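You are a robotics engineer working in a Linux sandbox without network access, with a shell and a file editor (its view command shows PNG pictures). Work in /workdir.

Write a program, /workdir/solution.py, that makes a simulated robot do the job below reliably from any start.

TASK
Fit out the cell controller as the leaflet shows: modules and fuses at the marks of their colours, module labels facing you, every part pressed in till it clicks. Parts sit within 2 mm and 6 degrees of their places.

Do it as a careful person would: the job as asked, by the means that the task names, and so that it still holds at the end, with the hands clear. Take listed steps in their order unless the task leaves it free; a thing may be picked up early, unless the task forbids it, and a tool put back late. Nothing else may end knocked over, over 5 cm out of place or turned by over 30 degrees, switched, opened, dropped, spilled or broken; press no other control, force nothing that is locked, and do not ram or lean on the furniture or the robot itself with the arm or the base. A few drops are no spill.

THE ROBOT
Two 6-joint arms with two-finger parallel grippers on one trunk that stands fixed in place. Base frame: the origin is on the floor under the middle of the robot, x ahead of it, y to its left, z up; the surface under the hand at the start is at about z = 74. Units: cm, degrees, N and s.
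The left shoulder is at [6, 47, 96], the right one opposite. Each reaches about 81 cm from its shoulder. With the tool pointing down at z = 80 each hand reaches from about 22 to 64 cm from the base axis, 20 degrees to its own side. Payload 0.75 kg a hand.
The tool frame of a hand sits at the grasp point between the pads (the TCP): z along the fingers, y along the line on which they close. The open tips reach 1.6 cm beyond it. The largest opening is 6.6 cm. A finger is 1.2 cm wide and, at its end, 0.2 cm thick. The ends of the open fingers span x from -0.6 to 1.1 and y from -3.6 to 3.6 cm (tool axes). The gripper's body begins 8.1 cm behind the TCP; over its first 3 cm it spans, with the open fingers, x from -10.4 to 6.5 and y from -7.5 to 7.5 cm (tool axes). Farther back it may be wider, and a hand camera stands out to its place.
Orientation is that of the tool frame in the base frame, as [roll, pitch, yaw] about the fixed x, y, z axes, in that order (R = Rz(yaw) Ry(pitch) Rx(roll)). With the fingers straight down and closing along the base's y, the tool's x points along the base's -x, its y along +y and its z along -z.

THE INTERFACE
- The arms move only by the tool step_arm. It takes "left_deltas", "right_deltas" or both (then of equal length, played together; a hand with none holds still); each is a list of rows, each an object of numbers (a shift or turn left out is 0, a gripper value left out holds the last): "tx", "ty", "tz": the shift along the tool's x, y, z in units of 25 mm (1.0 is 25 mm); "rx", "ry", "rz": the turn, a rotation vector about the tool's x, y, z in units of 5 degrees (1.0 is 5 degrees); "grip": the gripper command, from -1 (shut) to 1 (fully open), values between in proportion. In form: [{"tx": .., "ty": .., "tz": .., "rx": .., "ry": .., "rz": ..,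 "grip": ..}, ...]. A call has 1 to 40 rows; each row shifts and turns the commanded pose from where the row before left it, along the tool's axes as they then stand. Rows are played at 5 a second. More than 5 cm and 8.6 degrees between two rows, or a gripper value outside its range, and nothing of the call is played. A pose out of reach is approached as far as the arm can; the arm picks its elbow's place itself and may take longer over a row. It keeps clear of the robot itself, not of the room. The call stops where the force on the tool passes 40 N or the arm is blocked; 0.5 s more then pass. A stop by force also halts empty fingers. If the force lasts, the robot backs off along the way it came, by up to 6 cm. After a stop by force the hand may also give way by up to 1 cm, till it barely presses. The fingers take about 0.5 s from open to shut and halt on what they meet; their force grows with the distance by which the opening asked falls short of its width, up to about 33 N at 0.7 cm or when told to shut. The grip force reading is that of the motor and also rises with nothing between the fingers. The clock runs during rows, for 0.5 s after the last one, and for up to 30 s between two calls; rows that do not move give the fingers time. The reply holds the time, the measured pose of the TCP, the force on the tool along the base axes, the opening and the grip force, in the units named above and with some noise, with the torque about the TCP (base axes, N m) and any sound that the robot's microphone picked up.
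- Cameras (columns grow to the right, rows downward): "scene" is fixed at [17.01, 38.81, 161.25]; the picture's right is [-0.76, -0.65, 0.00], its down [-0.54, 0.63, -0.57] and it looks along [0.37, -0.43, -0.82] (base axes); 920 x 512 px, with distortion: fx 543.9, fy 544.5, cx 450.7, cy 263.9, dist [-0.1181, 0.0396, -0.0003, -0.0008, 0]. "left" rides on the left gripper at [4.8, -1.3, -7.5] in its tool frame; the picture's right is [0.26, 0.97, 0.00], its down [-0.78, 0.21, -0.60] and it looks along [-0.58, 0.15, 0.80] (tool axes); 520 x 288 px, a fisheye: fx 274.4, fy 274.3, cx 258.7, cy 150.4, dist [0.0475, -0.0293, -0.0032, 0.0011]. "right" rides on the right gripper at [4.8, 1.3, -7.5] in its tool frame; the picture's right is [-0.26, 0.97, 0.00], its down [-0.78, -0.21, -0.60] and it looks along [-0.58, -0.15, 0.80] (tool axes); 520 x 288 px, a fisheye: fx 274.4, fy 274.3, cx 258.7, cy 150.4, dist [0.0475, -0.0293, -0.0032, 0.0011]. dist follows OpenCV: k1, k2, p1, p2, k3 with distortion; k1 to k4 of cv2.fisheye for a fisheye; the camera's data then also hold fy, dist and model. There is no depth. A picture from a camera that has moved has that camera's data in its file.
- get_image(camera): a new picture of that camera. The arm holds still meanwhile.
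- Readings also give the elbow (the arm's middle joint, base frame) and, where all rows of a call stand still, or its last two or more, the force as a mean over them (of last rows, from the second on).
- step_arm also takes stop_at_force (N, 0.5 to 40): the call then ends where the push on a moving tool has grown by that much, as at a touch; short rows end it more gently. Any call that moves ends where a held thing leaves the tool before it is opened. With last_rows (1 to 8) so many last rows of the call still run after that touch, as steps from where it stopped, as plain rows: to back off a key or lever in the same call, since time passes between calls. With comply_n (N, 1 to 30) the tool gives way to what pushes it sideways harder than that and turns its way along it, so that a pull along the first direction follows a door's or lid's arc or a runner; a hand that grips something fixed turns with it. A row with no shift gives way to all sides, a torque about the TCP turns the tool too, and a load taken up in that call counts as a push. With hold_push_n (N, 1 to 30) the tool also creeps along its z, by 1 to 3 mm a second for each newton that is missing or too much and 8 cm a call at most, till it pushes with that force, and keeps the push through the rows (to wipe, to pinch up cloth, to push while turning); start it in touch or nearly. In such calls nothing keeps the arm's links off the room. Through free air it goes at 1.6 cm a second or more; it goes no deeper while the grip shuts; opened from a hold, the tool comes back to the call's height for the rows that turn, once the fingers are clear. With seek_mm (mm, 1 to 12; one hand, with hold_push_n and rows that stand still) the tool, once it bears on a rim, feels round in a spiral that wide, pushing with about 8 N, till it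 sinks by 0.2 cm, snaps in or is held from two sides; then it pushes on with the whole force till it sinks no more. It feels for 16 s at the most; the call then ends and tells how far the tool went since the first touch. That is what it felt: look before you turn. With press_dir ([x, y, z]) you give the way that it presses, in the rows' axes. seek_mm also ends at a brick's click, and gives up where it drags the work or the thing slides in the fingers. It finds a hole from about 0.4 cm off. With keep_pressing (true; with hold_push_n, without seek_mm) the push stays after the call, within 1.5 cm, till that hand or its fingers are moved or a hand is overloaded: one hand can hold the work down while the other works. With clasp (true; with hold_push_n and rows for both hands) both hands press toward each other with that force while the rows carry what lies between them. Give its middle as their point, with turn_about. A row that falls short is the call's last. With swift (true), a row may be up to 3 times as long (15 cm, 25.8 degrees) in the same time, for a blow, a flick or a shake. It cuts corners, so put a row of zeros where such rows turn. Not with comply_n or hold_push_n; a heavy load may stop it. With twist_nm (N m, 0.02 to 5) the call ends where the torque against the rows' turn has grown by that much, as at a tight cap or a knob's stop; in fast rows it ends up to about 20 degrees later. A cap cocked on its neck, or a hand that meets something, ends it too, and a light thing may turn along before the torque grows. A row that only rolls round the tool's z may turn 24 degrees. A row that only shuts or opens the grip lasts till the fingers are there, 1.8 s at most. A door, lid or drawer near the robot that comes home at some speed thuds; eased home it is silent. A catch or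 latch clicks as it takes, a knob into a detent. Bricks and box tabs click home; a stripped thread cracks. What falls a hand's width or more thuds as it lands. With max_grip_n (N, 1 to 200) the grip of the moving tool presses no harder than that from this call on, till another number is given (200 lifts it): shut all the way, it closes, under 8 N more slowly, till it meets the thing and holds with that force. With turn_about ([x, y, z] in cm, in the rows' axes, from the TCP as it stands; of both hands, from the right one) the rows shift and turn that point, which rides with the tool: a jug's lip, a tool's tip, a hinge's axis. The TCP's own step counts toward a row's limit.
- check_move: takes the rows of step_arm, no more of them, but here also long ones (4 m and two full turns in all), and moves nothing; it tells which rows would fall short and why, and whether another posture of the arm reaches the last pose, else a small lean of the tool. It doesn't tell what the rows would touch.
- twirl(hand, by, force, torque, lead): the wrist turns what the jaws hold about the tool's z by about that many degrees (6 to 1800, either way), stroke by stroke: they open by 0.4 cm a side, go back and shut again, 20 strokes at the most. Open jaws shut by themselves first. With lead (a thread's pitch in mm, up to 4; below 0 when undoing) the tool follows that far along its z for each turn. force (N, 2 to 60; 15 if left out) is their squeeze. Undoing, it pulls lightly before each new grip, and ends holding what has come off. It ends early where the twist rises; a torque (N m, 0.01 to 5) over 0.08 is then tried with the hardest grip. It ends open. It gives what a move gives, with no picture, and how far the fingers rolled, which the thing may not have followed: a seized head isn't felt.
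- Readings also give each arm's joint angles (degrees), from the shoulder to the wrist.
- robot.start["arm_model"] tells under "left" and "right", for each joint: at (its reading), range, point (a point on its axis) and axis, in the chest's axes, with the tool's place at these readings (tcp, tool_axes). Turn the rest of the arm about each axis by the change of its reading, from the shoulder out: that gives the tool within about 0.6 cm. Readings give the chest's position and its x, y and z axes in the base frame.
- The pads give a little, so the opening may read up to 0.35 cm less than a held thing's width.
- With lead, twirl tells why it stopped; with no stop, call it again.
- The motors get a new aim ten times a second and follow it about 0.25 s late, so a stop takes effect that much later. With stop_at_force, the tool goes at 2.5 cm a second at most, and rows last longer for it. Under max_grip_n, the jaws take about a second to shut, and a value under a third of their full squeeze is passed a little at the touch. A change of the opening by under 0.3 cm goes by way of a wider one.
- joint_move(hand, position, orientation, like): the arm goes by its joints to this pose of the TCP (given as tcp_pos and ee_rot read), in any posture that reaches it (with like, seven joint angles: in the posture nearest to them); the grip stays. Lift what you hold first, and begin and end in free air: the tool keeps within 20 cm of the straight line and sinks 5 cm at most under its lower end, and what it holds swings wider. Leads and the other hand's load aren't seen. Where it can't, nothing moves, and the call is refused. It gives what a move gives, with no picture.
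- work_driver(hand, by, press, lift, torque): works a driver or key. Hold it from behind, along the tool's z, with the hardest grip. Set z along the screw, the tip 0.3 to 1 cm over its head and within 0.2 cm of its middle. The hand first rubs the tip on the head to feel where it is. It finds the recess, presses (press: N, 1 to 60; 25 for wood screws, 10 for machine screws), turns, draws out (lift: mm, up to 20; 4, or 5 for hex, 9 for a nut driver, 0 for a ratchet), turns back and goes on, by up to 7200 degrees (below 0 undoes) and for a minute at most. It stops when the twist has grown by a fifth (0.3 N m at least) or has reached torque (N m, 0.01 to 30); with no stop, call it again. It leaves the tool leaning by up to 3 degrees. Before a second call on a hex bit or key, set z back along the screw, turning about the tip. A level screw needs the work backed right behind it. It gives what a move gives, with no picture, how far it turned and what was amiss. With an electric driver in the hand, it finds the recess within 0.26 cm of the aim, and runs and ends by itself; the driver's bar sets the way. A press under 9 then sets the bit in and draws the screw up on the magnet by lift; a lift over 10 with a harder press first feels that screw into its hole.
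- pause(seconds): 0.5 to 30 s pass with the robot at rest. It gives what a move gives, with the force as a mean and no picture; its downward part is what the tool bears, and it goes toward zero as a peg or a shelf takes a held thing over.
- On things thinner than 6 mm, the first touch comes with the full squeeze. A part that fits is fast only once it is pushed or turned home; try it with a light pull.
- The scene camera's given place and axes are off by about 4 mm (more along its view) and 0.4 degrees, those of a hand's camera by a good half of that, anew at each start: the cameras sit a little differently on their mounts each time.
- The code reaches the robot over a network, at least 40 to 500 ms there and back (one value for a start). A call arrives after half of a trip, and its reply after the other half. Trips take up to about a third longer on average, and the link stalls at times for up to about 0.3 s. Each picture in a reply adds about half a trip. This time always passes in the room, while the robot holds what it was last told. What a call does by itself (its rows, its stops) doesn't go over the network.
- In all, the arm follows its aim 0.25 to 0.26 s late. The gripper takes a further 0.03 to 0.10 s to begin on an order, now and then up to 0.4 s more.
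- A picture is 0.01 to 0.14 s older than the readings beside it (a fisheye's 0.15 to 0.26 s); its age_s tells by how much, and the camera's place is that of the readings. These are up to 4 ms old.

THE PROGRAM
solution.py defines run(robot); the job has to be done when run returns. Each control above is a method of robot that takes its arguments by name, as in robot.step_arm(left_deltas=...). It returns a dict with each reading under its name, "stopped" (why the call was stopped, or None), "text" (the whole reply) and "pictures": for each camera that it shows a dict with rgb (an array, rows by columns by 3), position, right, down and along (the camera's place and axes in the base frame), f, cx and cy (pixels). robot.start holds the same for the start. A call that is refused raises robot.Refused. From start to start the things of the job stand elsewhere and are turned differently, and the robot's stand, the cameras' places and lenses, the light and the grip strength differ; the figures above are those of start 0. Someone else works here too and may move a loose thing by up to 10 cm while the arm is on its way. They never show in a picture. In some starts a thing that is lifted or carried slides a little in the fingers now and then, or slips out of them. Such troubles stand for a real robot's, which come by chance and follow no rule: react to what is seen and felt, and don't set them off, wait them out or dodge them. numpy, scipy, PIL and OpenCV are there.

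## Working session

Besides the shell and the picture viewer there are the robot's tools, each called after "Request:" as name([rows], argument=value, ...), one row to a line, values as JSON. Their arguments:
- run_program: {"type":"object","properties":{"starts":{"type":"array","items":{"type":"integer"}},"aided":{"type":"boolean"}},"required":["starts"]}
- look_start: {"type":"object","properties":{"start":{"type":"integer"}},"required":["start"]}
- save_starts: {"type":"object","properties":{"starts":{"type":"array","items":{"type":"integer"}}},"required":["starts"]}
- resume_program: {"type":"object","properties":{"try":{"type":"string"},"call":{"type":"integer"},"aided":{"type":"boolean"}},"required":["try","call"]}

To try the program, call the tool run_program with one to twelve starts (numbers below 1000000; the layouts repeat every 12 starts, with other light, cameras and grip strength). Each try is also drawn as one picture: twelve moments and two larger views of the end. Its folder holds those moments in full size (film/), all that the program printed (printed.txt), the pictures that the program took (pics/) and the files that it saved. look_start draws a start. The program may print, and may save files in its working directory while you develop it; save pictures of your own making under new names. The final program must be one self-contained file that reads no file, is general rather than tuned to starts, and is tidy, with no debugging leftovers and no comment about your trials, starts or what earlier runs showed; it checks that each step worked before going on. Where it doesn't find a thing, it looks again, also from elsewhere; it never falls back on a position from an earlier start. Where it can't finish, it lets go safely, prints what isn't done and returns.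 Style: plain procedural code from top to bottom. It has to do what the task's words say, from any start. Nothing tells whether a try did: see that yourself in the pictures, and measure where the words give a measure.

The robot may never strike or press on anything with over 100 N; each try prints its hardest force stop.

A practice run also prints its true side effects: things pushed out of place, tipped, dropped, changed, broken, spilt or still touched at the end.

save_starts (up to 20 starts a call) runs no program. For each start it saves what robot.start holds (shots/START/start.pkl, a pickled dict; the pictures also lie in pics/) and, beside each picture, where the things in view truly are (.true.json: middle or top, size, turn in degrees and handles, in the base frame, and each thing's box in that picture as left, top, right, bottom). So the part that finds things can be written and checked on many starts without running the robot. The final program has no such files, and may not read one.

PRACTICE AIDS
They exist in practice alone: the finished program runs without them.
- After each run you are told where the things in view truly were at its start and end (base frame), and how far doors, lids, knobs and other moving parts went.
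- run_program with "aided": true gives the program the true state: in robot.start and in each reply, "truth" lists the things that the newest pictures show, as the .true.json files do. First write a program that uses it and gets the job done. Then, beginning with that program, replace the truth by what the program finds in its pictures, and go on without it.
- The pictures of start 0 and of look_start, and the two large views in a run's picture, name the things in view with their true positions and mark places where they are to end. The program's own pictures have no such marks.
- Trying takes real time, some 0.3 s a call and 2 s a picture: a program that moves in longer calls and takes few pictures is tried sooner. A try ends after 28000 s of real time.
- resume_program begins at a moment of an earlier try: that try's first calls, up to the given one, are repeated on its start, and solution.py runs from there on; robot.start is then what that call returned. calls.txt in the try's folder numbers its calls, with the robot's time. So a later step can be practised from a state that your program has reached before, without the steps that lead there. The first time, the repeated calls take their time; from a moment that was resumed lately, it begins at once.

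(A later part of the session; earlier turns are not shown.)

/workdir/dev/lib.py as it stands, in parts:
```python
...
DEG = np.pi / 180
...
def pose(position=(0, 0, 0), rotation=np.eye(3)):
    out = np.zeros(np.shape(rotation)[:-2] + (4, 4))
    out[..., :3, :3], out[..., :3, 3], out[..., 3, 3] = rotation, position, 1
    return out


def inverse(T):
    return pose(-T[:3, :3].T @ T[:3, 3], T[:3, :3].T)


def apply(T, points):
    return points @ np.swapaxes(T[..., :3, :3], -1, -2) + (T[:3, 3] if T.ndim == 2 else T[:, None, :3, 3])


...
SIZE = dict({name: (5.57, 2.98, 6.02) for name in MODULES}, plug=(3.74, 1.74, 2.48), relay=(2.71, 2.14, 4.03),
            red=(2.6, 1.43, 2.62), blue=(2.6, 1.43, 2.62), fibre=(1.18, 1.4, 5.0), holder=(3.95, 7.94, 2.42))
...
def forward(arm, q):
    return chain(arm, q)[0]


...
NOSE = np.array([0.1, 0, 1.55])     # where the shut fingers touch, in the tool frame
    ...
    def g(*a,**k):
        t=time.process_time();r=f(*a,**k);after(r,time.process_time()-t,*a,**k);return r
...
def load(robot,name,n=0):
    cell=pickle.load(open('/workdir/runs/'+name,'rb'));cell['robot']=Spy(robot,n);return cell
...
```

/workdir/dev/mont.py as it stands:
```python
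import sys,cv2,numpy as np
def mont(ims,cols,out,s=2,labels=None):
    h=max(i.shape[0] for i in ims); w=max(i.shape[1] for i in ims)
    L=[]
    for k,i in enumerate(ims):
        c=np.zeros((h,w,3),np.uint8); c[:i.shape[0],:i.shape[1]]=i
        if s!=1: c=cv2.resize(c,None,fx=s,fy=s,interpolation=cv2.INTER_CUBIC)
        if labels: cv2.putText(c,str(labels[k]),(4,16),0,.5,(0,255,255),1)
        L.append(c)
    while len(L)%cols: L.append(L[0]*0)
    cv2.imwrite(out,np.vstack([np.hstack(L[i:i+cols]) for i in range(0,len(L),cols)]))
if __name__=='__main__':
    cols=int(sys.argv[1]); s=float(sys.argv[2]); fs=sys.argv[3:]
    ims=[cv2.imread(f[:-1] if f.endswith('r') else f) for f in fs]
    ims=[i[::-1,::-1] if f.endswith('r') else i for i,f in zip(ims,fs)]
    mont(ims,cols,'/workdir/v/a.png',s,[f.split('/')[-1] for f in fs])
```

```bash
cd /workdir; grep -v '^  mv' runs/021_start0/out.txt | grep -v '^ seat \|^  press\|^ spot\|^ down' | cut -c1-210 | sed 's/[][()]//g; s/  */ /g' | head -230
```

```text
STOCK 70 38 55.88 -6. 73.96 0.6 , 0.1 , -0.36, -1.44, -0.57, -1.03, -1.1 , -0.09, 0.01, 2.79, -0.81, -3.14 blue 54.3 -36.2 -30 q0.87 n20; drive 52.6 10.8 33 q0.89 n79; fibre 66.7 22.0 1 q0.87 
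CHOOSE 70 144.4 13:12 power module 0.3 'left', True, 45, 2.98, 1., 1., 0. , 0. , 5.4, 43.49, 12.27, 73.95, 59.39, 3.2 , 75.31, 4.4
 pick 78 True 2.94 -0.15 -0. 5.29
 hold 81 0.9 314 0.05 2.25 0.17 2.67 -0.27 0.32 true-est -4.67 -0.86 0.13 tilt 6/5
 # 89 heard: snap
 seated -0.77 1.48 -0.16 0.33 0.18 0.03
RESULT power module True 'snap' 0
CHOOSE 92 193.2 13:13 network module 0.5 'left', False, 0, 2.98, 1., 1., 0. , 0. , 4.8, 42.6 , 18.76, 73.95, 38.88, -0.01, 73.96, 12.5
 pick 98 True 2.89 0.11 0. 4.87
 hold 100 0.87 238 -0.19 -0.2 0.62 -0.46 0.21 -0.32 true-est -4.29 0.69 -0.12 tilt 1/1
CHOOSE 105 220.3 13:13 network module 0.2 'right', True, 50, 2.98, 1. , 0.3, -1.6, 0. , 5. , 38.85, -0.21, 73.96, 59.39, -1.4 , 75.31, 6.5
 pick 113 True 2.93 -1.55 -0. 5.11
 hold 116 0.94 224 -1.02 -1.02 1.85 -0.6 0.59 -0.64 true-est -4.99 0.39 0.86 tilt 8/7
 # 126 heard: snap
 seated -0.72 -0.21 -0.24 -0.34 0.13 -0.29
 # 128 heard: pop
RESULT network module True 'snap', 'pop' 1
REPRESS 138 network module 1
 # 145 heard: snap
REPRESS 146 power module 'snap' 0
CHOOSE 146 319.2 13:15 input module 0.5 'left', False, 0, 2.98, 1., 1., 0. , 0. , 4.8, 42.96, 25.56, 74.03, 34.88, -3.01, 73.96, 9.3
 pick 153 True 2.95 0.26 0. 4.98
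 hold 155 0.87 311 -0.51 -0.68 0.21 -0.62 0.81 -0.39 true-est -4.19 0.52 -0.06 tilt 1/1
CHOOSE 160 348.6 13:15 input module 0.3 'right', True, 35, 2.98, 1. , 0.3, 0. , 0. , 5.4, 34.94, -3.06, 73.96, 59.39, -6. , 75.31, 3.3
 pick 167 True 2.93 0.05 0. 5.31
 hold 170 0.84 306 -0.77 -1.98 0.28 -1.72 0.75 0.22 true-est -4.63 1.71 -0.48 tilt 8/6
 # 180 heard: snap
 seated -0.62 -1.36 0.36 -0.53 0.39 0.26
RESULT input module True 'snap' 0
CHOOSE 183 400.7 13:16 drive module 0.2 'right', True, 55, 2.98, 1. , 0.3, -1.6, 0. , 5. , 52.63, 10.83, 73.92, 59.4 , -10.6 , 75.31, 7.2
 pick 190 True 2.93 -1.62 0. 5.14
 hold 193 0.7 196 -0.35 0.18 1.19 0.24 0.35 0.51 true-est -4.62 0.96 0.97 tilt 8/8
 # 201 heard: snap
 seated 0.02 -0.2 -0.26 -0.04 -0.03 -0.16
 # 203 heard: pop
RESULT drive module True 'snap', 'pop' 1
REPRESS 212 drive module 1
 # 217 heard: snap
REPRESS 219 input module 'snap' 0
CHOOSE 219 477.0 13:17 safety module 0.3 'left', False, 20, 2.98, 1., 1., 0. , 0. , 4.8, 58.44, 18.62, 73.88, 34.89, -9.01, 73.96, 7.6
 pick 227 True 2.9 0.26 0. 5.07
 hold 229 0.94 303 2.87 -0.59 0.48 -0.13 -2.64 0.23 true-est -6.76 0.01 -0.38 tilt 0/3
CHOOSE 234 510.6 13:17 safety module 0.3 'right', True, 10, 2.98, 1. , 0.45, 0. , 0. , 5.4, 35.01, -9.28, 73.96, 59.4 , -15.2 , 75.31, 1.2
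 pick 240 True 2.93 -0.16 -0. 5.26
 hold 243 0.8 250 0.89 -1.62 1.14 -1.14 -0.86 -1.23 true-est -5.11 1.5 -0.52 tilt 7/7
 hold 255 0.82 263 -1.01 -0.34 -0.52 -0.46 0.86 0.28 true-est -4.73 1.52 -0.54 tilt 9/8
 hold 269 0.78 263 1.28 -0.83 0.82 -0.57 -1.09 -0.39 true-est -5.85 2.36 -0.8 tilt 9/8
 # 277 heard: snap
 seated 1.25 -0.77 1.24 -0.46 -0.07 0.05
RESULT safety module True 'snap' 0
CHOOSE 280 622.6 13:19 rear transceiver 0.1 'left', False, 25, 1.4, 1., 1., 0. , 0. , 4.3, 66.7 , 22. , 74.46, 34.89, -12.01, 73.96, 11.6
 pick 289 True 1.35 0.09 0. 4.36
 hold 291 0.86 32 -0.52 -0.65 -1.12 -0.05 -0.08 0.07 true-est -4.46 1.44 1.79 tilt 2/0
CHOOSE 296 655.7 13:19 rear transceiver 0.7 'right', True, 60, 1.4, 1., 1., 0. , 0. , 4.3, 34.95, -12.19, 73.96, 61.1 , -1.4 , 80.23, 5.1
 pick 305 True 1.36 0.05 -0. 4.21
 hold 308 0.99 72 0.67 -0.12 -1.23 -0.34 -0.61 -0.18 true-est -4.73 0.17 0.6 tilt 13/13
 # 313 heard: pop
 seated -0.61 -0.56 8.06 -0.16 0.02 0. 
RESULT rear transceiver True 'pop' 2
 # 325 heard: snap
REPRESS 327 rear transceiver 'snap' 1
 # 334 heard: snap
REPRESS 335 network module 'snap' 0
CHOOSE 335 745.0 13:20 front transceiver 0.0 'left', True, 60, 1.4, 1., 1., 0. , 0. , 4.3, 66.78, 18.01, 74.46, 58.49, -1.4 , 80.23, 8.7
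 pick 342 True 1.37 -0.01 -0. 4.38
 hold 345 0.96 72 1.88 0.42 -0.43 1.1 -1.14 0.26 true-est -4.43 0.03 0.54 tilt 12/13
 hold 355 0.99 71 -0.11 0.04 0.09 0.07 0.03 0.05 true-est -4.07 -0.14 1.33 tilt 13/13
 # 359 heard: pop
 seated -0.7 0.6 6.92 0.87 0.32 -0.23
RESULT front transceiver True 'pop' 2
 # 373 heard: snap
REPRESS 375 front transceiver 'snap' 1
 # 382 heard: snap
REPRESS 384 network module 'snap' 0
CHOOSE 384 863.5 13:22 plug of the power module 0.5 'right', False, 0, 1.74, 1., 1., 0. , 0. , 1.95, 46.68, -30.27, 73.98, 36.88, -3.01, 73.96, 7.9
 pick 392 True 1.72 0.19 -0. 2.05
 hold 394 0.75 96 0.85 0.06 0.06 0.45 0.15 -1.09 true-est -4.43 0.22 0.04 tilt 1/0
CHOOSE 399 894.5 13:22 plug of the power module 0.4 'left', True, 45, 1.74, 1., 1., 0. , 0. , 1.95, 37.18, -2.93, 73.96, 59.8 , 3.2 , 80.58, 1.9
 pick 406 True 1.67 0.15 0. 1.88
 hold 409 0.95 105 -0.47 -0.5 -0.17 0.14 1.15 -0.31 true-est -4.23 -0.42 -0.73 tilt 10/10
 # 415 heard: pop
 # 418 heard: snap
 seated 0.42 -0.44 1.45 -0.1 0.14 0.12
RESULT plug of the power module True 'pop', 'snap' 1
 # 428 heard: snap
 # 429 heard: pop, pop
REPRESS 429 power module 'snap', 'pop', 'pop' 2
 # 435 heard: snap
REPRESS 437 plug of the power module 'snap' 1
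 # 444 heard: snap
 # 445 heard: pop, pop
REPRESS 445 power module 'snap', 'pop', 'pop' 2
 # 452 heard: snap
REPRESS 453 plug of the power module 'snap' 1
 # 460 heard: snap
REPRESS 461 power module 'snap' 0
CHOOSE 461 1020.6 13:23 plug of the input module 0.1 'right', True, 35, 1.74, 1., 1., 0. , 0. , 1.95, 41.58, -21.56, 73.95, 59.8 , -6. , 80.58, 1.0
 pick 468 True 1.68 0.3 -0. 1.97
 hold 471 0.84 91 0.4 -0.11 1.26 -0.12 -0.64 -0.25 true-est -4.96 0.66 0.23 tilt 10/10
 # 475 heard: pop
 # 478 heard: snap
 seated 0.18 -0.35 0.41 -0.28 0.05 0.28
RESULT plug of the input module True 'pop', 'snap' 1
 # 487 heard: snap
REPRESS 488 input module 'snap' 0
CHOOSE 488 1082.2 13:24 plug of the drive module 0.1 'right', True, 40, 1.74, 1., 1., 0. , 0. , 1.95, 40.75, -36.87, 74.06, 59.81, -10.6 , 80.58, 1.3
 pick 497 True 1.67 0.24 0. 2.1 
 hold 501 0.91 86 0.26 0.18 -0.38 0.01 -0.18 -0.19 true-est -4.66 1.15 -0.35 tilt 10/10
 # 506 heard: pop, snap
 seated -0.13 0.32 0.34 0.09 -0.08 0.1 
RESULT plug of the drive module True 'pop', 'snap' 1
 # 519 heard: snap
REPRESS 520 drive module 'snap' 0
CHOOSE 520 1157.9 13:25 plug of the safety module 0.0 'right', True, 15, 1.74, 1., 1., 0. , 0. , 1.95, 42.7 , -26.02, 74.01, 59.81, -15.2 , 80.58, 1.0
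 pick 528 True 1.68 0.18 0. 1.98
 hold 531 0.96 107 0.79 0.18 -0.04 0.09 -2.44 -1.19 true-est -4.44 0.67 0.34 tilt 10/11
 # 535 heard: pop
 # 538 heard: snap
 seated 1.44 0.18 0.56 -0.06 -0.3 -0.03
RESULT plug of the safety module True 'pop', 'snap' 1
REPRESS 548 safety module 1
REPRESS 556 plug of the safety module 1
 # 560 heard: pop
REPRESS 563 plug of the drive module 'pop' 2
 # 569 heard: snap
REPRESS 571 drive module 'snap' 1
 # 579 heard: pop
REPRESS 580 plug of the drive module 'pop' 2
 # 586 heard: snap
REPRESS 588 drive module 'snap' 1
 # 594 heard: pop
REPRESS 597 plug of the drive module 'pop' 2
REPRESS 606 drive module 2
REPRESS 615 plug of the drive module 2
 # 622 heard: pop
REPRESS 624 plug of the input module 'pop' 3
 # 628 heard: snap
REPRESS 630 input module 'snap' 2
 # 637 heard: pop
REPRESS 639 plug of the input module 'pop' 3
 # 646 heard: snap
REPRESS 647 input module 'snap' 2
 # 654 heard: pop
REPRESS 656 plug of the input module 'pop' 3
 # 661 heard: snap
REPRESS 662 input module 'snap' 2
 # 667 heard: pop
REPRESS 670 plug of the input module 'pop' 3
 # 675 heard: snap
 # 676 heard: pop
REPRESS 676 input module 'snap', 'pop' 3
REPRESS 685 plug of the input module 3
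 # 692 heard: snap, pop
REPRESS 694 input module 'snap', 'pop' 3
 # 699 heard: snap, pop
REPRESS 702 plug of the input module 'snap', 'pop' 3
CHOOSE 702 1524.4 13:29 relay 1 0.3 'right', True, 45, 2.71, 1. , 0.7, 0. , 0. , 3.4, 59.51, -34.69, 73.98, 51.58, 3.2 , 75.56, 5.7
 pick 711 True 2.69 -0. -0.13 3.43
 hold 714 0.88 78 0.2 -0.45 -1.38 -0.42 -0.29 -0.4 true-est -5.16 0.21 1.14 tilt 11/11
 # 722 heard: snap
 seated 0.14 -1.12 -1.28 0.18 0.17 0.24
RESULT relay 1 True 'snap' 3
CHOOSE 725 1577.8 13:30 relay 2 0.1 'right', True, 30, 2.14, 1. , 0.7, 0. , 0. , 2.6, 45.3 , -12.88, 73.89, 51.58, -1.4 , 75.56, 0.7
 pick 732 True 2.08 -0.12 -0. 2.44
 hold 735 0.96 68 -0.83 -0.32 0.94 -0.29 0.58 -0.74 true-est -4.76 0.46 -0.02 tilt 11/10
 # 743 heard: snap
 seated -0.13 -0.12 -0.39 -0.11 0.35 -0.12
RESULT relay 2 True 'snap' 3
CHOOSE 746 1626.2 13:30 relay 3 0.1 'right', True, 55, 2.14, 1. , 0.7, 0. , 0. , 2.6, 56.79, -25.5 , 73.96, 51.58, -6. , 75.56, 2.4
 pick 755 True 2.1 0.09 0. 2.65
 hold 759 0.83 112 -0.07 -0.28 -0.19 -0.37 -0.74 -0.58 true-est -4.51 0.74 0.37 tilt 11/11
 # 768 heard: snap
 seated 0.06 -0.16 -0.4 -0.08 -0.15 -0.29
RESULT relay 3 True 'snap' 3
CHOOSE 772 1693.0 13:31 red fuse 0.3 None
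CHOOSE 772 1693.0 13:31 blue fuse 0.0 'right', True, 10, 1.43, 1., 1., 0. , 0. , 1.95, 54.05, -36.41, 74.04, 51.59, -15.4 , 75.56, 0.1
 pick 779 True 1.35 0.08 -0. 1.99
 hold 782 0.91 41 0.48 -0.64 0.46 -0.25 -1.95 -0.71 true-est -4.34 1.26 0.02 tilt 12/13
 # 790 heard: snap
 seated 1.27 -0.89 0.94 -0.12 0.19 0.05
RESULT blue fuse True 'snap' 3
CHOOSE 794 1741.7 13:32 red fuse 0.3 None
 # 800 heard: pop
REPRESS 803 plug of the power module 'pop' 4
 # 810 heard: snap, pop
REPRESS 812 power module 'snap', 'pop' 4
 # 817 heard: snap, pop
REPRESS 819 plug of the power module 'snap', 'pop' 4
 # 826 heard: snap
REPRESS 827 power module 'snap' 3
 # 832 heard: pop
REPRESS 834 plug of the power module 'pop' 4
 # 841 heard: snap
REPRESS 842 power module 'snap' 3
 # 849 heard: pop
REPRESS 851 plug of the power module 'pop' 4
 # 855 heard: snap
REPRESS 857 power module 'snap' 3
 # 862 heard: pop
REPRESS 864 plug of the power module 'pop' 4
 # 870 heard: snap
 # 871 heard: pop
REPRESS 873 power module 'snap', 'pop' 4
 # 879 heard: snap
 # 880 heard: pop
REPRESS 882 plug of the power module 'snap', 'pop' 4
 # 889 heard: snap, pop
REPRESS 891 power module 'snap', 'pop' 4
 # 898 heard: snap, pop
REPRESS 900 plug of the power module 'snap', 'pop' 4
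 # 907 heard: snap
 # 908 heard: pop
REPRESS 908 power module 'snap', 'pop' 4
 # 913 heard: snap
 # 914 heard: pop
REPRESS 916 plug of the power module 'snap', 'pop' 4
 # 923 heard: snap
 # 924 heard: pop, pop
REPRESS 924 power module 'snap', 'pop', 'pop' 5
 # 930 heard: snap
REPRESS 932 plug of the power module 'snap' 4
 # 938 heard: snap
 # 940 heard: pop, pop
REPRESS 940 power module 'snap', 'pop', 'pop' 5
 # 947 heard: snap
REPRESS 948 plug of the power module 'snap' 4
 # 954 heard: snap
 # 955 heard: pop, pop
REPRESS 955 power module 'snap', 'pop', 'pop' 5
END 956 2081.9 'red fuse' 5
```

View /workdir/runs/021_start0/film.png

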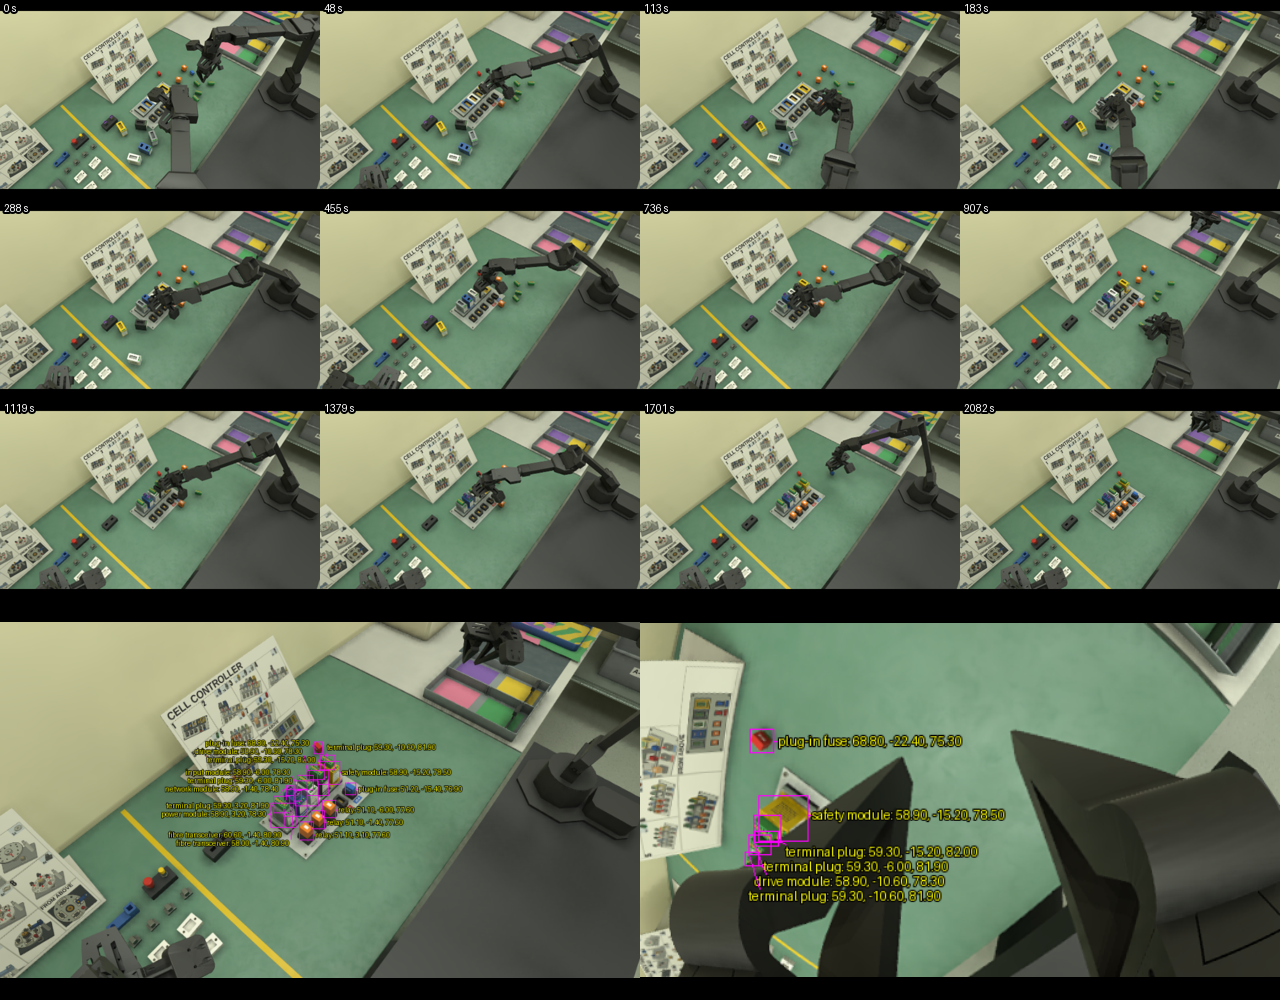

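```bash
cd /workdir/dev; cat > g1.py <<'E'
from lib import *
def glides(run):
    f=open(f'../runs/{run}/glides.pkl','rb');G=[]
    while 1:
        try:G.append(pickle.load(f))
        except EOFError:return G
if __name__=='__main__':
  run=sys.argv[1];G=glides(run);cell=pickle.load(open(f'../runs/{run}/end.pkl','rb'));txt=open(f'../runs/{run}/out.txt').read().split('\n')
  heard={int(l.split()[1]):l.split('heard:')[1] for l in txt if 'heard:' in l}
  for l in txt:
    if l.startswith('REPRESS'):
        n=int(l.split()[1]);name=l.split(None,2)[2].split(' [')[0];job=[j for j in cell['jobs'] if j['name']==name][0]
        if n>int(sys.argv[2]):break
        top=cell['plate']['pose']@job['seat']@pose([0,0,SIZE[job['kind']][2]]);g=[g for g in G if g['n']<n][-3:];arm=cell['arms'][g[0]['side']=='right']
        f=lambda q:(apply(inverse(top)@forward(arm,q+arm['offset']),NOSE)*10).round(0).astype(int)
        T=forward(arm,g[1]['end']+arm['offset'])
        print(n,name[:16],arm['side'][0],round(np.arccos(-T[2,2])/DEG),'over',f(g[0]['end']),'aim',f(g[1]['goal']),'touch',f(g[1]['end']),heard.get(g[1]['n']+1,''),'| pressed',f(g[2]['start']),[heard[k] for k in range(g[1]['n']+2,g[2]['n']+1) if k in heard],'| up',f(g[2]['end']),heard.get(g[2]['n']+1,''))
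E
python3 g1.py 021_start0 830
```

```text
138 network module r 46 over [-19   1  12] aim [-18   0  -1] touch [-16   0   3]  | pressed [-14  -1   3] [] | up [-13  -3  36] 
146 power module l 41 over [-19   0  11] aim [-18   0  -1] touch [-21  -1   3]  | pressed [-20  -2   3] [' snap'] | up [-23  -3  33] 
212 drive module r 15 over [-19   0  11] aim [-18   0  -1] touch [-18   1   2]  | pressed [-18   1   2] [] | up [-18   0  34] 
219 input module r 31 over [-17  -1  15] aim [-18   0  -1] touch [-18   1   2]  snap | pressed [-18   2   2] [] | up [-20   2  30] 
327 rear transceiver r 41 over [ 1 -1 14] aim [ 0 -1 -2] touch [ 4 -1  4]  snap | pressed [ 6 -3  3] [] | up [ 4 -4 32] 
335 network module r 46 over [-18  -2  20] aim [-18   0  -2] touch [-14  -1   4]  | pressed [-13   0   3] [' snap'] | up [-13  -1  34] 
375 front transceive l 41 over [-2 -2 14] aim [ 0  0 -1] touch [1 1 3]  snap | pressed [1 1 2] [] | up [ 1  4 30] 
384 network module r 46 over [-16  -1  24] aim [-17   0  -1] touch [-14  -1   3]  snap | pressed [-13  -1   3] [] | up [-12   0  38] 
429 power module l 41 over [-16  -1  27] aim [-18   0  -1] touch [-15   1   2]  | pressed [-15   2   2] [' snap'] | up [-17   4  31]  pop, pop
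437 plug of the powe l 36 over [-2  1 10] aim [ 0  0 -1] touch [-1 -2  3]  snap | pressed [-1 -4  3] [] | up [-5 -4 33] 
445 power module l 40 over [-19   4  18] aim [-18   0  -1] touch [-19  -2   2]  | pressed [-19  -2   2] [' snap'] | up [-20  -5  35]  pop, pop
453 plug of the powe l 35 over [-2 -1 10] aim [ 0  0 -1] touch [0 1 3]  | pressed [1 1 3] [' snap'] | up [ 1  3 32] 
461 power module l 40 over [-16   1  24] aim [-18   0  -1] touch [-20  -1   2]  | pressed [-20  -2   2] [' snap'] | up [-23  -2  35] 
488 input module r 30 over [-19   0  24] aim [-18   0  -1] touch [-18   2   2]  | pressed [-18   2   2] [' snap'] | up [-19   1  33] 
520 drive module r 15 over [-19   0  22] aim [-18   0  -1] touch [-19   2   3]  | pressed [-19   2   2] [' snap'] | up [-19   3  37] 
548 safety module r 16 over [-19   0  23] aim [-19   0  -1] touch [-15   3  18]  | pressed [-15   3  18] [] | up [-16   5  57] 
556 plug of the safe r 15 over [-1  0 11] aim [-1  0 -1] touch [ 2 -2  2]  | pressed [ 4 -2  3] [] | up [ 6 -4 36] 
563 plug of the driv r 21 over [ 1  0 13] aim [ 0  0 -1] touch [3 2 2]  pop | pressed [3 1 2] [] | up [ 0  2 31] 
571 drive module r 16 over [-20  -1  19] aim [-18   0  -2] touch [-14   1   1]  snap | pressed [-14   0   1] [] | up [-13  -1  34] 
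580 plug of the driv r 21 over [ 0  0 13] aim [ 0  0 -1] touch [1 0 3]  | pressed [1 0 2] [' pop'] | up [ 1 -2 35] 
588 drive module r 15 over [-17  -1  28] aim [-19  -1  -2] touch [-16  -1   1]  snap | pressed [-16  -1   1] [] | up [-17  -1  38] 
597 plug of the driv r 21 over [-3 -1  6] aim [ 0 -1 -1] touch [2 0 3]  pop | pressed [ 1 -1  2] [] | up [ 1 -2 36] 
606 drive module r 16 over [-20  -4  17] aim [-19  -1  -2] touch [-19   7  17]  | pressed [-20  10  16] [] | up [-21  12  49] 
615 plug of the driv r 21 over [ 1 -3 10] aim [ 0  0 -1] touch [0 3 3]  | pressed [0 3 2] [] | up [-2  5 33] 
624 plug of the inpu r 30 over [-1  0  7] aim [ 0 -1  0] touch [ 5 -3  3]  | pressed [ 6 -3  3] [' pop'] | up [ 7 -3 33] 
630 input module r 30 over [-16  -1  28] aim [-18   0  -1] touch [-16  -1   2]  snap | pressed [-16   0   2] [] | up [-15  -3  32] 
639 plug of the inpu r 30 over [-2  4 14] aim [ 0  0 -1] touch [0 1 3]  | pressed [1 1 3] [' pop'] | up [ 1 -2 32] 
647 input module r 30 over [-19   0  25] aim [-18  -1  -2] touch [-18   2   4]  | pressed [-18   2   2] [' snap'] | up [-18   2  31] 
656 plug of the inpu r 30 over [ 0 -1 11] aim [ 0 -1  0] touch [-1  1  3]  | pressed [0 1 3] [' pop'] | up [-3  3 36] 
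662 input module r 30 over [-17   1  25] aim [-18   0  -1] touch [-17   1   2]  | pressed [-17   1   2] [' snap'] | up [-18   1  30] 
670 plug of the inpu r 31 over [ 0  0 12] aim [0 0 0] touch [1 0 3]  pop | pressed [ 1 -1  3] [] | up [ 1 -3 33] 
676 input module r 30 over [-17   0  28] aim [-18   0  -1] touch [-16  -2   2]  | pressed [-15  -2   2] [' snap'] | up [-16  -4  31]  pop
685 plug of the inpu r 30 over [ 0 -1 11] aim [0 0 0] touch [1 0 3]  | pressed [2 1 3] [] | up [ 1  0 35] 
694 input module r 31 over [-18   0  23] aim [-17   0   0] touch [-17   3   3]  | pressed [-16   2   3] [' snap, pop'] | up [-16   3  34] 
702 plug of the inpu r 30 over [-2 -2  7] aim [-1 -2 -4] touch [1 0 3]  snap, pop | pressed [1 0 3] [] | up [-2 -2 36] 
803 plug of the powe l 36 over [ 0  0 11] aim [ 0  0 -1] touch [2 2 3]  pop | pressed [3 1 3] [] | up [ 4  7 31] 
812 power module l 41 over [-18   4  21] aim [-18   0  -1] touch [-19  -6  13]  | pressed [-18  -2   2] [' snap, pop'] | up [-20  -3  33] 
819 plug of the powe l 36 over [ 1 -1 15] aim [ 0  0 -1] touch [-1 -2  5]  | pressed [-1 -2  3] [' snap, pop'] | up [-3 -4 35] 
827 power module l 41 over [-21  -1  20] aim [-18   0  -2] touch [-16  -4  15]  | pressed [-19  -2   2] [' snap'] | up [-18   2  32] 
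```

```bash
cd /workdir; cat > dev/sh.sh <<'E'
#!/bin/bash
# condensed log: sh.sh RUN FROM TO
awk -v a=${2:-0} -v b=${3:-99999} '/^CHOOSE/{n=$2} n>=a&&n<b' /workdir/runs/$1/out.txt | grep -v "${4:-^  mv\|^ seat \|^  press\|^ down\|^ seated}" | sed 's/[][()'"'"']//g; s/  */ /g; s/ ,/,/g; s/heard: //; s/true-est/te/' | cut -c1-${W:-170}
E
chmod +x dev/sh.sh; dev/sh.sh 021_start3 0 420
```

```text
STOCK 70 35 55.79 -5.91 73.92 0.3, -0.12, -0.04, -0.97, -0.72, 0.35, 1.4, 0.33, -0.24, -3.39, -1.72, -5.26 blue 53.5 -22.9 -2 q0.85 n36; blue 69.5 45.0 -2 q0.56 n23; blue
CHOOSE 70 138.4 13:12 power module 0.1 right, False, 40, 2.14, 1., 1., 0., 0., 2.6, 66.08, -12.64, 73.92, 34.81, -9.05, 73.92, 7.6
 spot 73 True 65.96 -12.5 73.89 6.5 0.1
 pick 79 True 2.1 0.05 0. 2.54
 hold 81 0.96 79 -0.97 0.28 -0.44 -0.51 0.21 -0.36 te -3.98 0.38 1.05 tilt 0/0
CHOOSE 86 171.7 13:13 power module 0.1 left, True, 55, 2.98, 1., 0.7, 0., 0., 4.8, 43.27, 8.65, 73.94, 59.23, 3.31, 75.27, 2.8
 spot 89 True 43.37 8.65 73.88 -30.7 0.1
 pick 93 True 2.96 0.16 -0. 4.9 
 hold 96 0.74 254 0.06 1.21 0.58 1.38 -0.29 0.19 te -2.93 -2.06 0.86 tilt 7/6
 # 104 snap
RESULT power module True snap 0
CHOOSE 107 220.3 13:13 network module 0.6 left, False, 0, 2.98, 1., 1., 0., 0., 4.8, 43.32, 18.61, 73.96, 38.75, -0.03, 73.92, 12.1
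 spot 109 True 43.34 18.55 74. -17.2 0.1
 pick 113 True 2.94 0.12 -0. 4.85
 hold 115 0.83 228 0.07 -0.42 0.92 -0.74 0.26 0.13 te -3.2 -0.51 0.6 tilt 1/1
CHOOSE 120 246.3 13:14 network module 0.3 right, True, 50, 2.98, 1., 0.3, -1.6, 0., 5., 38.86, -0.16, 73.92, 59.26, -1.29, 75.27, 6.1
 spot 123 True 38.8 -0.16 74.01 -15.0 0.1
 pick 129 True 2.92 -1.55 -0. 4.9 
 hold 132 0.96 310 -1.04 -1.71 -1.04 -1.39 0.78 -0.9 te -2.38 -0.82 -0.2 tilt 6/6
 # 140 snap
 # 142 pop
RESULT network module True snap, pop 1
REPRESS 150 network module 1
 # 156 snap
REPRESS 158 power module snap 0
CHOOSE 158 336.1 13:15 input module 0.9 left, False, 0, 2.98, 1., 1., 0., 0., 4.8, 60.72, 28.24, 73.96, 36.75, -0.04, 73.92, 9.3
 spot 160 True 60.59 28.21 73.93 2.1 0.1
 pick 166 True 2.96 0.42 -0. 5.19
 hold 168 0.82 286 0.82 -2.33 2.43 -1.62 0.94 0.02 te -2.84 -0.07 0.83 tilt 1/2
CHOOSE 173 367.5 13:15 input module 0.4 right, True, 35, 2.98, 1., 0.3, 0., 0., 5.4, 36.95, -0.09, 73.92, 59.3, -5.89, 75.27, 3.3
 spot 176 True 36.99 -0.09 74.03 -29.8 0.1
 pick 181 True 2.94 -0. -0. 5.55
 # 183 stopped in row 3 right hand: the held thing left the tool; the commanded pose is now the measured one
RECOVER 183
SEARCH 205 input 20 False 62.71, -6.56, 75.4, 0., 1., 0., 0.92
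CHOOSE 205 445.2 13:17 input module 1.0 None
CHOOSE 205 445.2 13:17 drive module 0.1 left, False, 15, 2.98, 1., 1., 0., 0., 4.8, 54.98, 9.35, 73.96, 34.75, -0.05, 73.92, 8.5
 spot 208 False 54.98 9.35 73.96 -35.6 0.2
 pick 208 False 5.92 False
CHOOSE 208 458.9 13:17 drive module 0.1 left, False, 0, 2.98, 1., 1., -1.6, 0., 5., 53.75, 10.5, 73.98, 34.75, -0.05, 73.92, 8.4
 spot 210 True 53.78 10.52 74.04 -35.9 0.1
 pick 217 True 2.94 -1.53 -0. 5.14
 hold 219 0.81 239 -0.1 -0.62 0.83 -0.68 0.51 -0.7 te -3.27 -0.61 1.46 tilt 1/1
CHOOSE 224 485.0 13:17 drive module 0.1 right, True, 20, 2.98, 1., 1., 0., 0., 4.8, 34.76, -0.26, 73.92, 59.33, -10.49, 75.27, 0.3
 spot 227 True 34.59 -0.44 74.05 -45.1 0.1
 pick 230 True 2.9 -0.07 -0. 4.65
 hold 233 0.67 224 -2.75 -1.09 0.84 -1.02 3.07 0.42 te -5.11 -0. 1.96 tilt 7/7
 hold 247 0.17 42 0. 0. 0. 0. 0. 0. 
RESULT drive module True 1
REPRESS 269 drive module 1
REPRESS 278 network module 1
CHOOSE 278 623.9 13:19 safety module 1.0 left, False, 45, 2.98, 0.7, 1., -1.6, 0., 5., 64.86, 11., 73.97, 38.75, -0.03, 73.92, 12.1
 spot 281 True 64.83 10.95 74.08 9.1 0.1
 pick 286 True 2.95 -1.56 -0. 4.95
 hold 288 0.9 271 -1.22 2.49 0.01 2.46 0.99 1.18 te -2.43 -2.62 0.83 tilt 1/2
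CHOOSE 293 660.0 13:20 safety module 0.3 right, True, 10, 2.98, 1., 0.45, 0., 0., 5.4, 38.77, -0.32, 73.92, 59.36, -15.09, 75.27, 1.2
 # 295 thud
 spot 296 True 38.89 -0.73 74.04 -15.6 0.1
 pick 301 True 2.97 0.01 0. 5.23
 hold 304 0.77 249 -3.09 -1.74 0.49 -1.07 3.42 -0.14 te -5.59 0.84 0.91 tilt 8/7
 hold 318 0.24 67 0. 0. 0. 0. 0. 0. 
 hold 335 0.29 84 0. 0. 0. 0. 0. 0. 
 hold 347 0.25 78 0. 0. 0. 0. 0. 0. 
RESULT safety module False 1
 hold 359 0.25 76 0. 0. 0. 0. 0. 0. 
CHOOSE 364 879.5 13:23 safety module 0.3 right, True, 10, 2.98, 1., 0.45, 0., 0., 5.4, 34.83, -0.27, 73.92, 59.36, -15.09, 75.27, 1.2
 spot 366 False 34.83 -0.27 73.92 -45.0 0.3
 pick 366 False 6.01 False
CHOOSE 366 881.5 13:23 safety module 0.2 right, True, 10, 2.98, 1., 0.45, 0., 0., 5.4, 33.77, 0.6, 73.91, 59.36, -15.09, 75.27, 1.2
 spot 368 True 33.83 0.86 74.07 -69.2 0.1
 pick 372 True 2.98 0.08 0. 5.21
 hold 375 0.83 239 3.01 -1.71 0.68 -1.18 -1.4 -0.3 te -5.47 0.47 1.39 tilt 8/8
 # 384 snap
RESULT safety module True snap 1
CHOOSE 387 926.2 13:23 rear transceiver 1.6 left, False, 45, 1.4, 1., 1., 0., 0., 4.3, 72.6, 22.02, 74.43, 38.77, -3.03, 73.92, 12.3
 spot 390 True 72.63 22. 74.52 -7.8 0.1
 pick 394 True 1.36 -0.05 0. 4.16
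 hold 396 0.86 55 -0.59 0.13 0.7 -0.05 -0.19 -0.05 te -3.96 -1.55 2.39 tilt 2/1
CHOOSE 401 957.5 13:24 rear transceiver 0.6 right, True, 60, 1.4, 1., 1., 0., 0., 4.3, 38.91, -3.07, 73.92, 60.97, -1.28, 80.19, 4.6
 spot 404 True 38.77 -3.26 73.91 -14.8 0.1
 pick 409 True 1.35 -0.03 -0. 4.19
 hold 412 0.97 71 0.55 -0.09 -0.69 -0.05 -0.67 -0.13 te -3.84 -0.55 1.68 tilt 12/13
 # 416 pop
RESULT rear transceiver True pop 3
 # 428 snap
REPRESS 430 rear transceiver snap 2
 # 437 snap
REPRESS 438 network module snap 1
```

```bash
cd /workdir/dev; rm -f ../v/a.png; python3 mont.py 3 0.5 $(for n in 233 247 304 318 335 375; do echo ../runs/021_start3/s$n.png; done); W=150 ./sh.sh 021_start3 224 278 '^  press' | head -50; W=150 ./sh.sh 021_start3 293 364 '^  press' | head -22
```

```text
CHOOSE 224 485.0 13:17 drive module 0.1 right, True, 20, 2.98, 1., 1., 0., 0., 4.8, 34.76, -0.26, 73.92, 59.33, -10.49, 75.27, 0.3
 spot 227 True 34.59 -0.44 74.05 -45.1 0.1
 pick 230 True 2.9 -0.07 -0. 4.65
 hold 233 0.67 224 -2.75 -1.09 0.84 -1.02 3.07 0.42 te -5.11 -0. 1.96 tilt 7/7
 seat 233 0.3 -0.24 -0.72 0.02 -0.13 -0.02
 mv 234 aim -2.5 -2.5 5. at -14.6 -2.6 27.5 rot 7.6 -6.1 0. F 1.5 -1.8 11.8
 mv 235 aim -2.5 -2.5 5. at -16.1 -4.5 26.8 rot 7.9 -6.5 0.2 F -6.5 -8.1 24.6
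 mv 236 aim -2.5 -2.5 5. at -16.7 -6. 26.9 rot 8.1 -6.8 0.2 F 1.5 -2.5 28.8
 mv 237 aim -2.5 -2.5 -4.5 at -17.6 -9.5 20.2 rot 8.5 -7.3 0.7 F 0.9 -2.9 32.4
 mv 238 aim 1.5 1.5 -7.5 at -15.8 -10.5 18.7 rot 8.2 -7. 0.6 F 3.1 -0.5 31.1
 mv 239 aim 3.5 3.5 -8.5 at -12.6 -11.3 16.8 rot 7.3 -6.6 1.4 F 8.5 2.5 29.9
 mv 240 aim 5.4 5.5 -9. at -7.4 -10.9 15.1 rot 6.3 -5.6 1.1 F 0.6 -1. 29.9
 mv 241 aim 2.7 2.8 -8.5 at -4.9 -10.7 13.8 rot 1.6 -2.8 1.3 F -6.4 -6. 30.6
 mv 242 aim -0.5 -0.5 -9. at -5.9 -11.6 9.1 rot 0.9 -2.1 1.3 F -8.8 -5.1 31.3
 mv 246 aim -3. -3. 11. at 10.2 -8.7 -6.8 rot 6. -2.3 1.1 F 6.5 4.1 4.7
 hold 247 0.17 42 0. 0. 0. 0. 0. 0. 
 seat 247 -0.13 -0.45 -0.65 0.36 -0.16 -0.19
 mv 248 aim -3. -3. 5. at 9.8 -8.8 -6.8 rot 6.3 -2.5 0.8 F 0.6 1.8 3.4
 mv 249 aim -3. -3. 5. at 0.8 4.1 -6.4 rot 6.3 -2.5 -1. F -0.7 -0.6 -1.2
 mv 250 aim -3. -3. 5. at 3.8 0. -6.1 rot 6. -2.7 -0.2 F 1.1 0.5 -2. 
 mv 251 aim -3. -3. -4.5 at -1.6 -2.7 -6.7 rot 6.8 -3.8 -0.1 F -0.9 -1.4 2.4
 mv 252 aim 1.5 1.5 -7.5 at 3.5 1.5 -6.6 rot 5.9 -3.1 -0.2 F 3.1 3.1 0.4
 mv 253 aim 3.5 3.5 -8.5 at 3.8 2.2 -6.7 rot 5. -2.9 -0.1 F -3.8 -2.3 7.4
 mv 254 aim 5.5 5.5 -9. at 5.6 3.9 -6.5 rot 4. -2.6 0.2 F -2.4 -1.5 5.8
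 mv 255 aim 2.7 2.7 -8.5 at 3.7 3.6 -7.1 rot 0.1 -0.1 -0.2 F -7.4 -6.3 8.5
 mv 256 aim -0.5 -0.6 -9. at -0.4 0.5 -6.8 rot 0.2 -0.1 -0.3 F -7.4 -6.5 8.5
 seated 0.7 -0.43 0.92 0.04 -0.02 0.15
RESULT drive module True 1
 seat 263 -0.03 -0.14 -0.23 0.02 -0.03 -0.1 
REPRESS 269 drive module 1
 seat 271 0.24 -0.61 -0.8 -0.2 0.24 0.05
REPRESS 278 network module 1
CHOOSE 293 660.0 13:20 safety module 0.3 right, True, 10, 2.98, 1., 0.45, 0., 0., 5.4, 38.77, -0.32, 73.92, 59.36, -15.09, 75.27, 1.2
 # 295 thud
 spot 296 True 38.89 -0.73 74.04 -15.6 0.1
 pick 301 True 2.97 0.01 0. 5.23
 hold 304 0.77 249 -3.09 -1.74 0.49 -1.07 3.42 -0.14 te -5.59 0.84 0.91 tilt 8/7
 seat 304 0.39 -0.22 -0.99 0.09 -0.07 -0.01
 mv 305 aim -2.5 -2.5 5. at -12.5 -5.7 27.9 rot 8. -6.3 0.4 F -0.3 -2.3 15.9
 mv 306 aim -2.5 -2.5 5. at -14.2 -5.9 27.6 rot 7.8 -6.7 -0.1 F -7.8 -5.9 28.3
 mv 307 aim -2.5 -2.5 5. at -15.1 -7.5 26.8 rot 8. -6.7 0.4 F -3.7 -4.3 31.3
 mv 308 aim -2.5 -2.5 -4.5 at -16.4 -9.1 11.7 rot 8.4 -6.5 -0.1 F -0.6 -3. 31.9
 mv 309 aim 1.5 1.5 -7.5 at -15.1 -4. 5.6 rot 7.3 -6.1 -0.1 F 4.6 -1. 31.2
 mv 310 aim 3.5 3.5 -8.5 at -13.4 -2. 3.9 rot 6.5 -5.7 -0.4 F 3.2 -1.4 30.8
 mv 311 aim 5.5 5.5 -9. at -10. 4.1 0.9 rot 4.9 -4.6 -0.7 F 1. -4.5 29.3
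 mv 312 aim 2.7 2.8 -8.5 at 0.8 34. -30.1 rot -2.3 2.4 -2.1 F -11.9 -15.1 23.6
 mv 313 aim -0.5 -0.5 -9. at 0.8 34.2 -29.6 rot -3.1 3.3 -2.4 F -14.1 -17.4 18.3
 mv 317 aim -3. -3. 11. at 10.7 35.7 -40.1 rot 2. 1.6 -1.3 F 4.8 -7.2 -3. 
 hold 318 0.24 67 0. 0. 0. 0. 0. 0. 
 seat 318 0. 0. 0. 0. 0. 0.
 mv 319 aim -3. -3. 5. at 8.8 35.2 -40.8 rot 2.7 1.2 -1.9 F -3.6 -14.1 -5.7
 mv 320 aim -3. -3. 5. at 5.2 34.5 -39.4 rot 3.1 0.5 -2.2 F 3.5 -13. -6.9
 mv 321 aim -3. -3. 5. at 3.3 34.4 -38.1 rot 3.4 0.2 -2.2 F 2.7 -15.4 -10.2
 mv 322 aim -3. -3. -4.5 at -0.8 33.4 -35.3 rot 3.9 -0.6 -2.3 F 1.4 -18.4 -8.8
```

View /workdir/v/a.png

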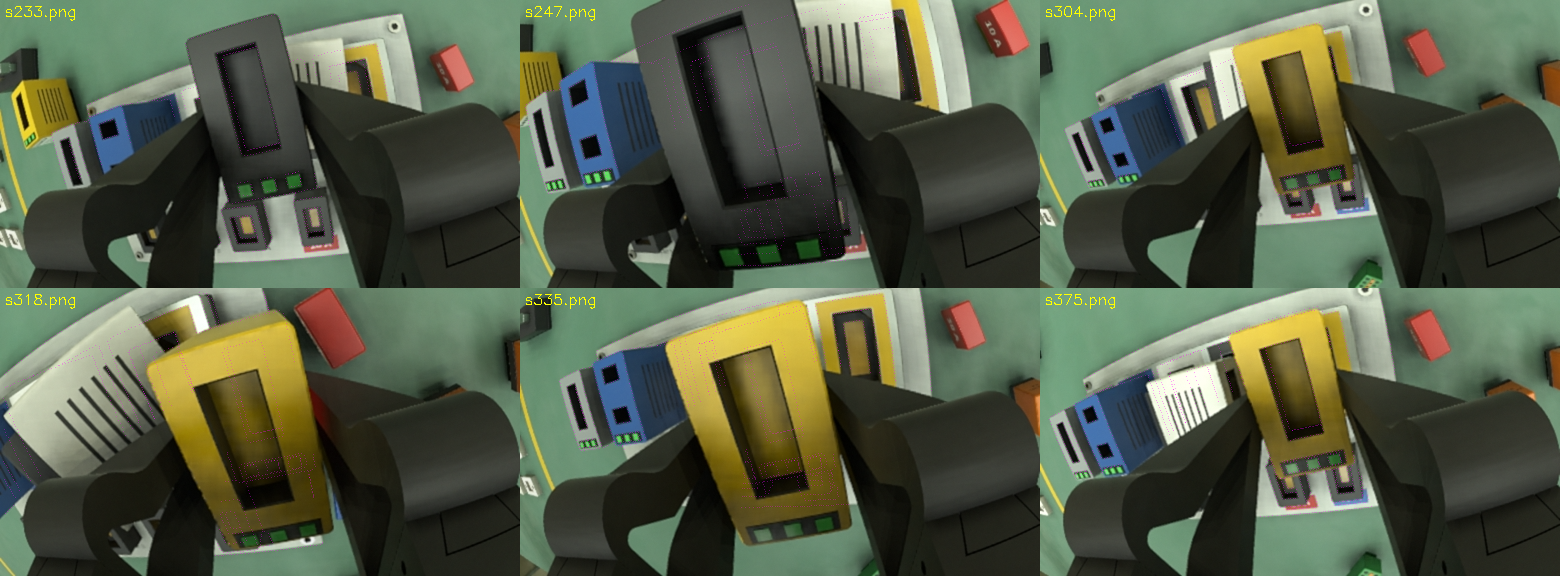

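```bash
cd /workdir/dev; W=150 ./sh.sh 021_start3 438 2000 '^  mv\|^ seat\|^  press\|^ down\|^ spot\|^ pick\|^  # [0-9]* heard' | head -90; sed -n '180,186p' ../runs/021_start3/calls.txt; ls ../runs/021_start3/pics | wc -l
```

```text
CHOOSE 438 1037.2 13:24 front transceiver 0.0 left, True, 60, 1.4, 1., 1., 0., 0., 4.3, 72.07, 17.97, 74.41, 58.36, -1.29, 80.19, 9.5
 hold 449 0.94 72 -0.4 -0.07 -0.99 0.45 -0.54 0.32 te -2.7 -0.71 0.92 tilt 12/13
 hold 460 0.94 66 -0.8 -0.25 -0.2 -0.13 1.12 -0.1 te -2.63 -0.41 1.1 tilt 12/13
RESULT front transceiver True pop 3
REPRESS 476 front transceiver snap 2
REPRESS 484 network module snap 1
CHOOSE 484 1145.6 13:26 plug of the power module 0.5 left, True, 45, 1.74, 1., 1., 0., 0., 1.95, 40.52, -15.33, 73.94, 59.64, 3.31, 80.54, 6.9
RECOVER 494
SEARCH 499 plug 1 False 53.27, -39.48, 73.95, 0., -0., 1., 0.7, 40.95, -21.87, 73.93, 0., -0., 1., 0.9, 53.09, -38.17, 73.93, 0., -0., 1., 0.87, 39.81
CHOOSE 499 1183.4 13:26 plug of the power module 0.8 right, False, 0, 1.74, 1., 1., 0., 0., 1.95, 39.81, -31.56, 73.93, 36.75, -0.04, 73.92, 7.9
 hold 511 0.85 116 0.87 0.22 0.1 0.14 -0.2 0.17 te -3.94 0.67 0.26 tilt 0/0
CHOOSE 516 1216.3 13:26 plug of the power module 0.7 left, True, 45, 1.74, 1., 1., 0., 0., 1.95, 36.77, -0.14, 73.92, 59.64, 3.31, 80.54, 1.9
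 hold 526 0.94 110 -1.13 -0.4 0.29 0.17 1.33 -0.08 te -3.29 -0.44 -0.11 tilt 10/9
RESULT plug of the power module True pop, snap, pop, snap 2
REPRESS 545 power module snap 1
CHOOSE 545 1278.8 13:27 plug of the drive module 0.4 right, True, 35, 1.74, 1., 1., 0., 0., 1.95, 41.01, -22.13, 73.98, 59.74, -10.49, 80.54, 3.0
 hold 559 0.82 87 -0.12 -0.13 -0.57 -0.17 -0.18 0.06 te -3.79 -0.02 0.2 tilt 10/10
RESULT plug of the drive module True 2
REPRESS 581 plug of the drive module 2
REPRESS 588 drive module 2
REPRESS 597 safety module 2
REPRESS 604 network module 2
REPRESS 611 rear transceiver pop 3
REPRESS 618 network module snap 2
REPRESS 625 front transceiver pop 3
REPRESS 632 network module snap 2
REPRESS 641 rear transceiver pop 3
REPRESS 648 network module snap 2
REPRESS 656 front transceiver pop 3
REPRESS 662 network module snap 2
REPRESS 671 rear transceiver pop 3
REPRESS 679 network module snap 2
REPRESS 688 front transceiver pop 3
REPRESS 694 network module snap 2
REPRESS 701 rear transceiver pop 3
REPRESS 709 network module snap 2
REPRESS 717 front transceiver pop 3
REPRESS 724 network module snap 2
CHOOSE 724 1655.2 13:32 plug of the safety module 0.3 right, True, 30, 3.74, 1., 1., 0., 0., 1.95, 53.09, -38.17, 73.93, 59.77, -15.09, 80.54, 2.4
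 hold 735 0.76 91 0.34 -0.81 0.51 -0.39 -0.06 -0.29 te -5.79 0.31 -0.01 tilt 10/9
RESULT plug of the safety module True pop, snap 3
REPRESS 756 safety module snap, pop, pop 4
REPRESS 765 plug of the safety module snap, snap, pop 3
REPRESS 771 safety module snap 2
CHOOSE 771 1758.4 13:33 relay 1 0.3 left, True, 20, 2.14, 1., 1., 0., 0., 2.6, 35.17, -8.96, 73.94, 51.42, 3.26, 75.52, 0.3
 hold 781 0.85 62 -0.27 -0.09 0.27 0.36 0.3 -0.12 te -4.43 -0.87 -1.02 tilt 11/11
RESULT relay 1 True snap 2
CHOOSE 792 1807.1 13:33 relay 2 0.7 right, True, 25, 2.14, 1., 0.7, 0., 0., 2.6, 57.66, -34.2, 73.95, 51.45, -1.34, 75.52, 1.0
CHOOSE 795 1815.7 13:34 relay 2 0.2 right, True, 25, 2.14, 1., 0.7, 0., 0., 2.6, 57.3, -32.89, 73.91, 51.45, -1.34, 75.52, 0.9
 hold 805 0.94 73 -0.35 -0.3 -0.8 -0.11 -0.01 -0.19 te -3.79 0.53 -0.21 tilt 11/11
RESULT relay 2 True snap 2
CHOOSE 816 1858.8 13:34 relay 3 0.1 right, True, 20, 2.14, 1., 1., 0., 0., 2.6, 55., -27.17, 73.91, 51.49, -5.94, 75.52, 0.4
 hold 826 0.94 130 0.57 -0.5 0.15 -0.18 -0.2 -0.51 te -3.74 0.5 -0.29 tilt 11/11
RESULT relay 3 True snap 2
CHOOSE 837 1902.2 13:35 red fuse 0.0 right, True, 25, 1.43, 1., 1., 0., 0., 1.95, 60.24, -22.08, 73.95, 51.52, -11.14, 75.52, 0.7
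 hold 848 1.0 37 -0.13 0.02 1.21 0.55 0.48 0.24 te -4. -1. 0.04 tilt 12/12
RESULT red fuse True snap 2
CHOOSE 860 1948.1 13:35 blue fuse 0.1 right, True, 10, 1.43, 1., 1., 0., 0., 1.95, 52.96, -21.71, 73.97, 51.55, -15.34, 75.52, 0.1
 hold 871 0.83 34 -1.83 0.89 -1.13 -0.09 6.49 1.06 te -2.3 -1.42 2.91 tilt 11/9
RESULT blue fuse True snap 2
CHOOSE 884 1990.5 13:36 input module 1.0 None
REPRESS 891 drive module 2
REPRESS 900 plug of the drive module 2
REPRESS 907 safety module 2
REPRESS 914 plug of the safety module pop 3
REPRESS 922 safety module snap 2
REPRESS 929 plug of the safety module pop 3
REPRESS 936 safety module snap 2
REPRESS 945 plug of the safety module pop 3
REPRESS 951 safety module snap 2
REPRESS 960 plug of the safety module pop 3
REPRESS 966 safety module snap 2
REPRESS 973 plug of the safety module pop 3
REPRESS 980 safety module snap 2
REPRESS 988 plug of the safety module pop 3
REPRESS 995 safety module snap 2
REPRESS 1004 plug of the safety module pop 3
REPRESS 1011 safety module snap 2
REPRESS 1020 plug of the safety module pop 3
REPRESS 1027 safety module snap 2
REPRESS 1035 plug of the safety module pop 3
END 1036 2289.8 input module, plug of the input module 3
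180 383.2 s step_arm
181 385.3 s step_arm
182 389.0 s step_arm
183 390.1 s step_arm
184 393.2 s step_arm
185 394.1 s joint_move
186 396.0 s step_arm
306
```

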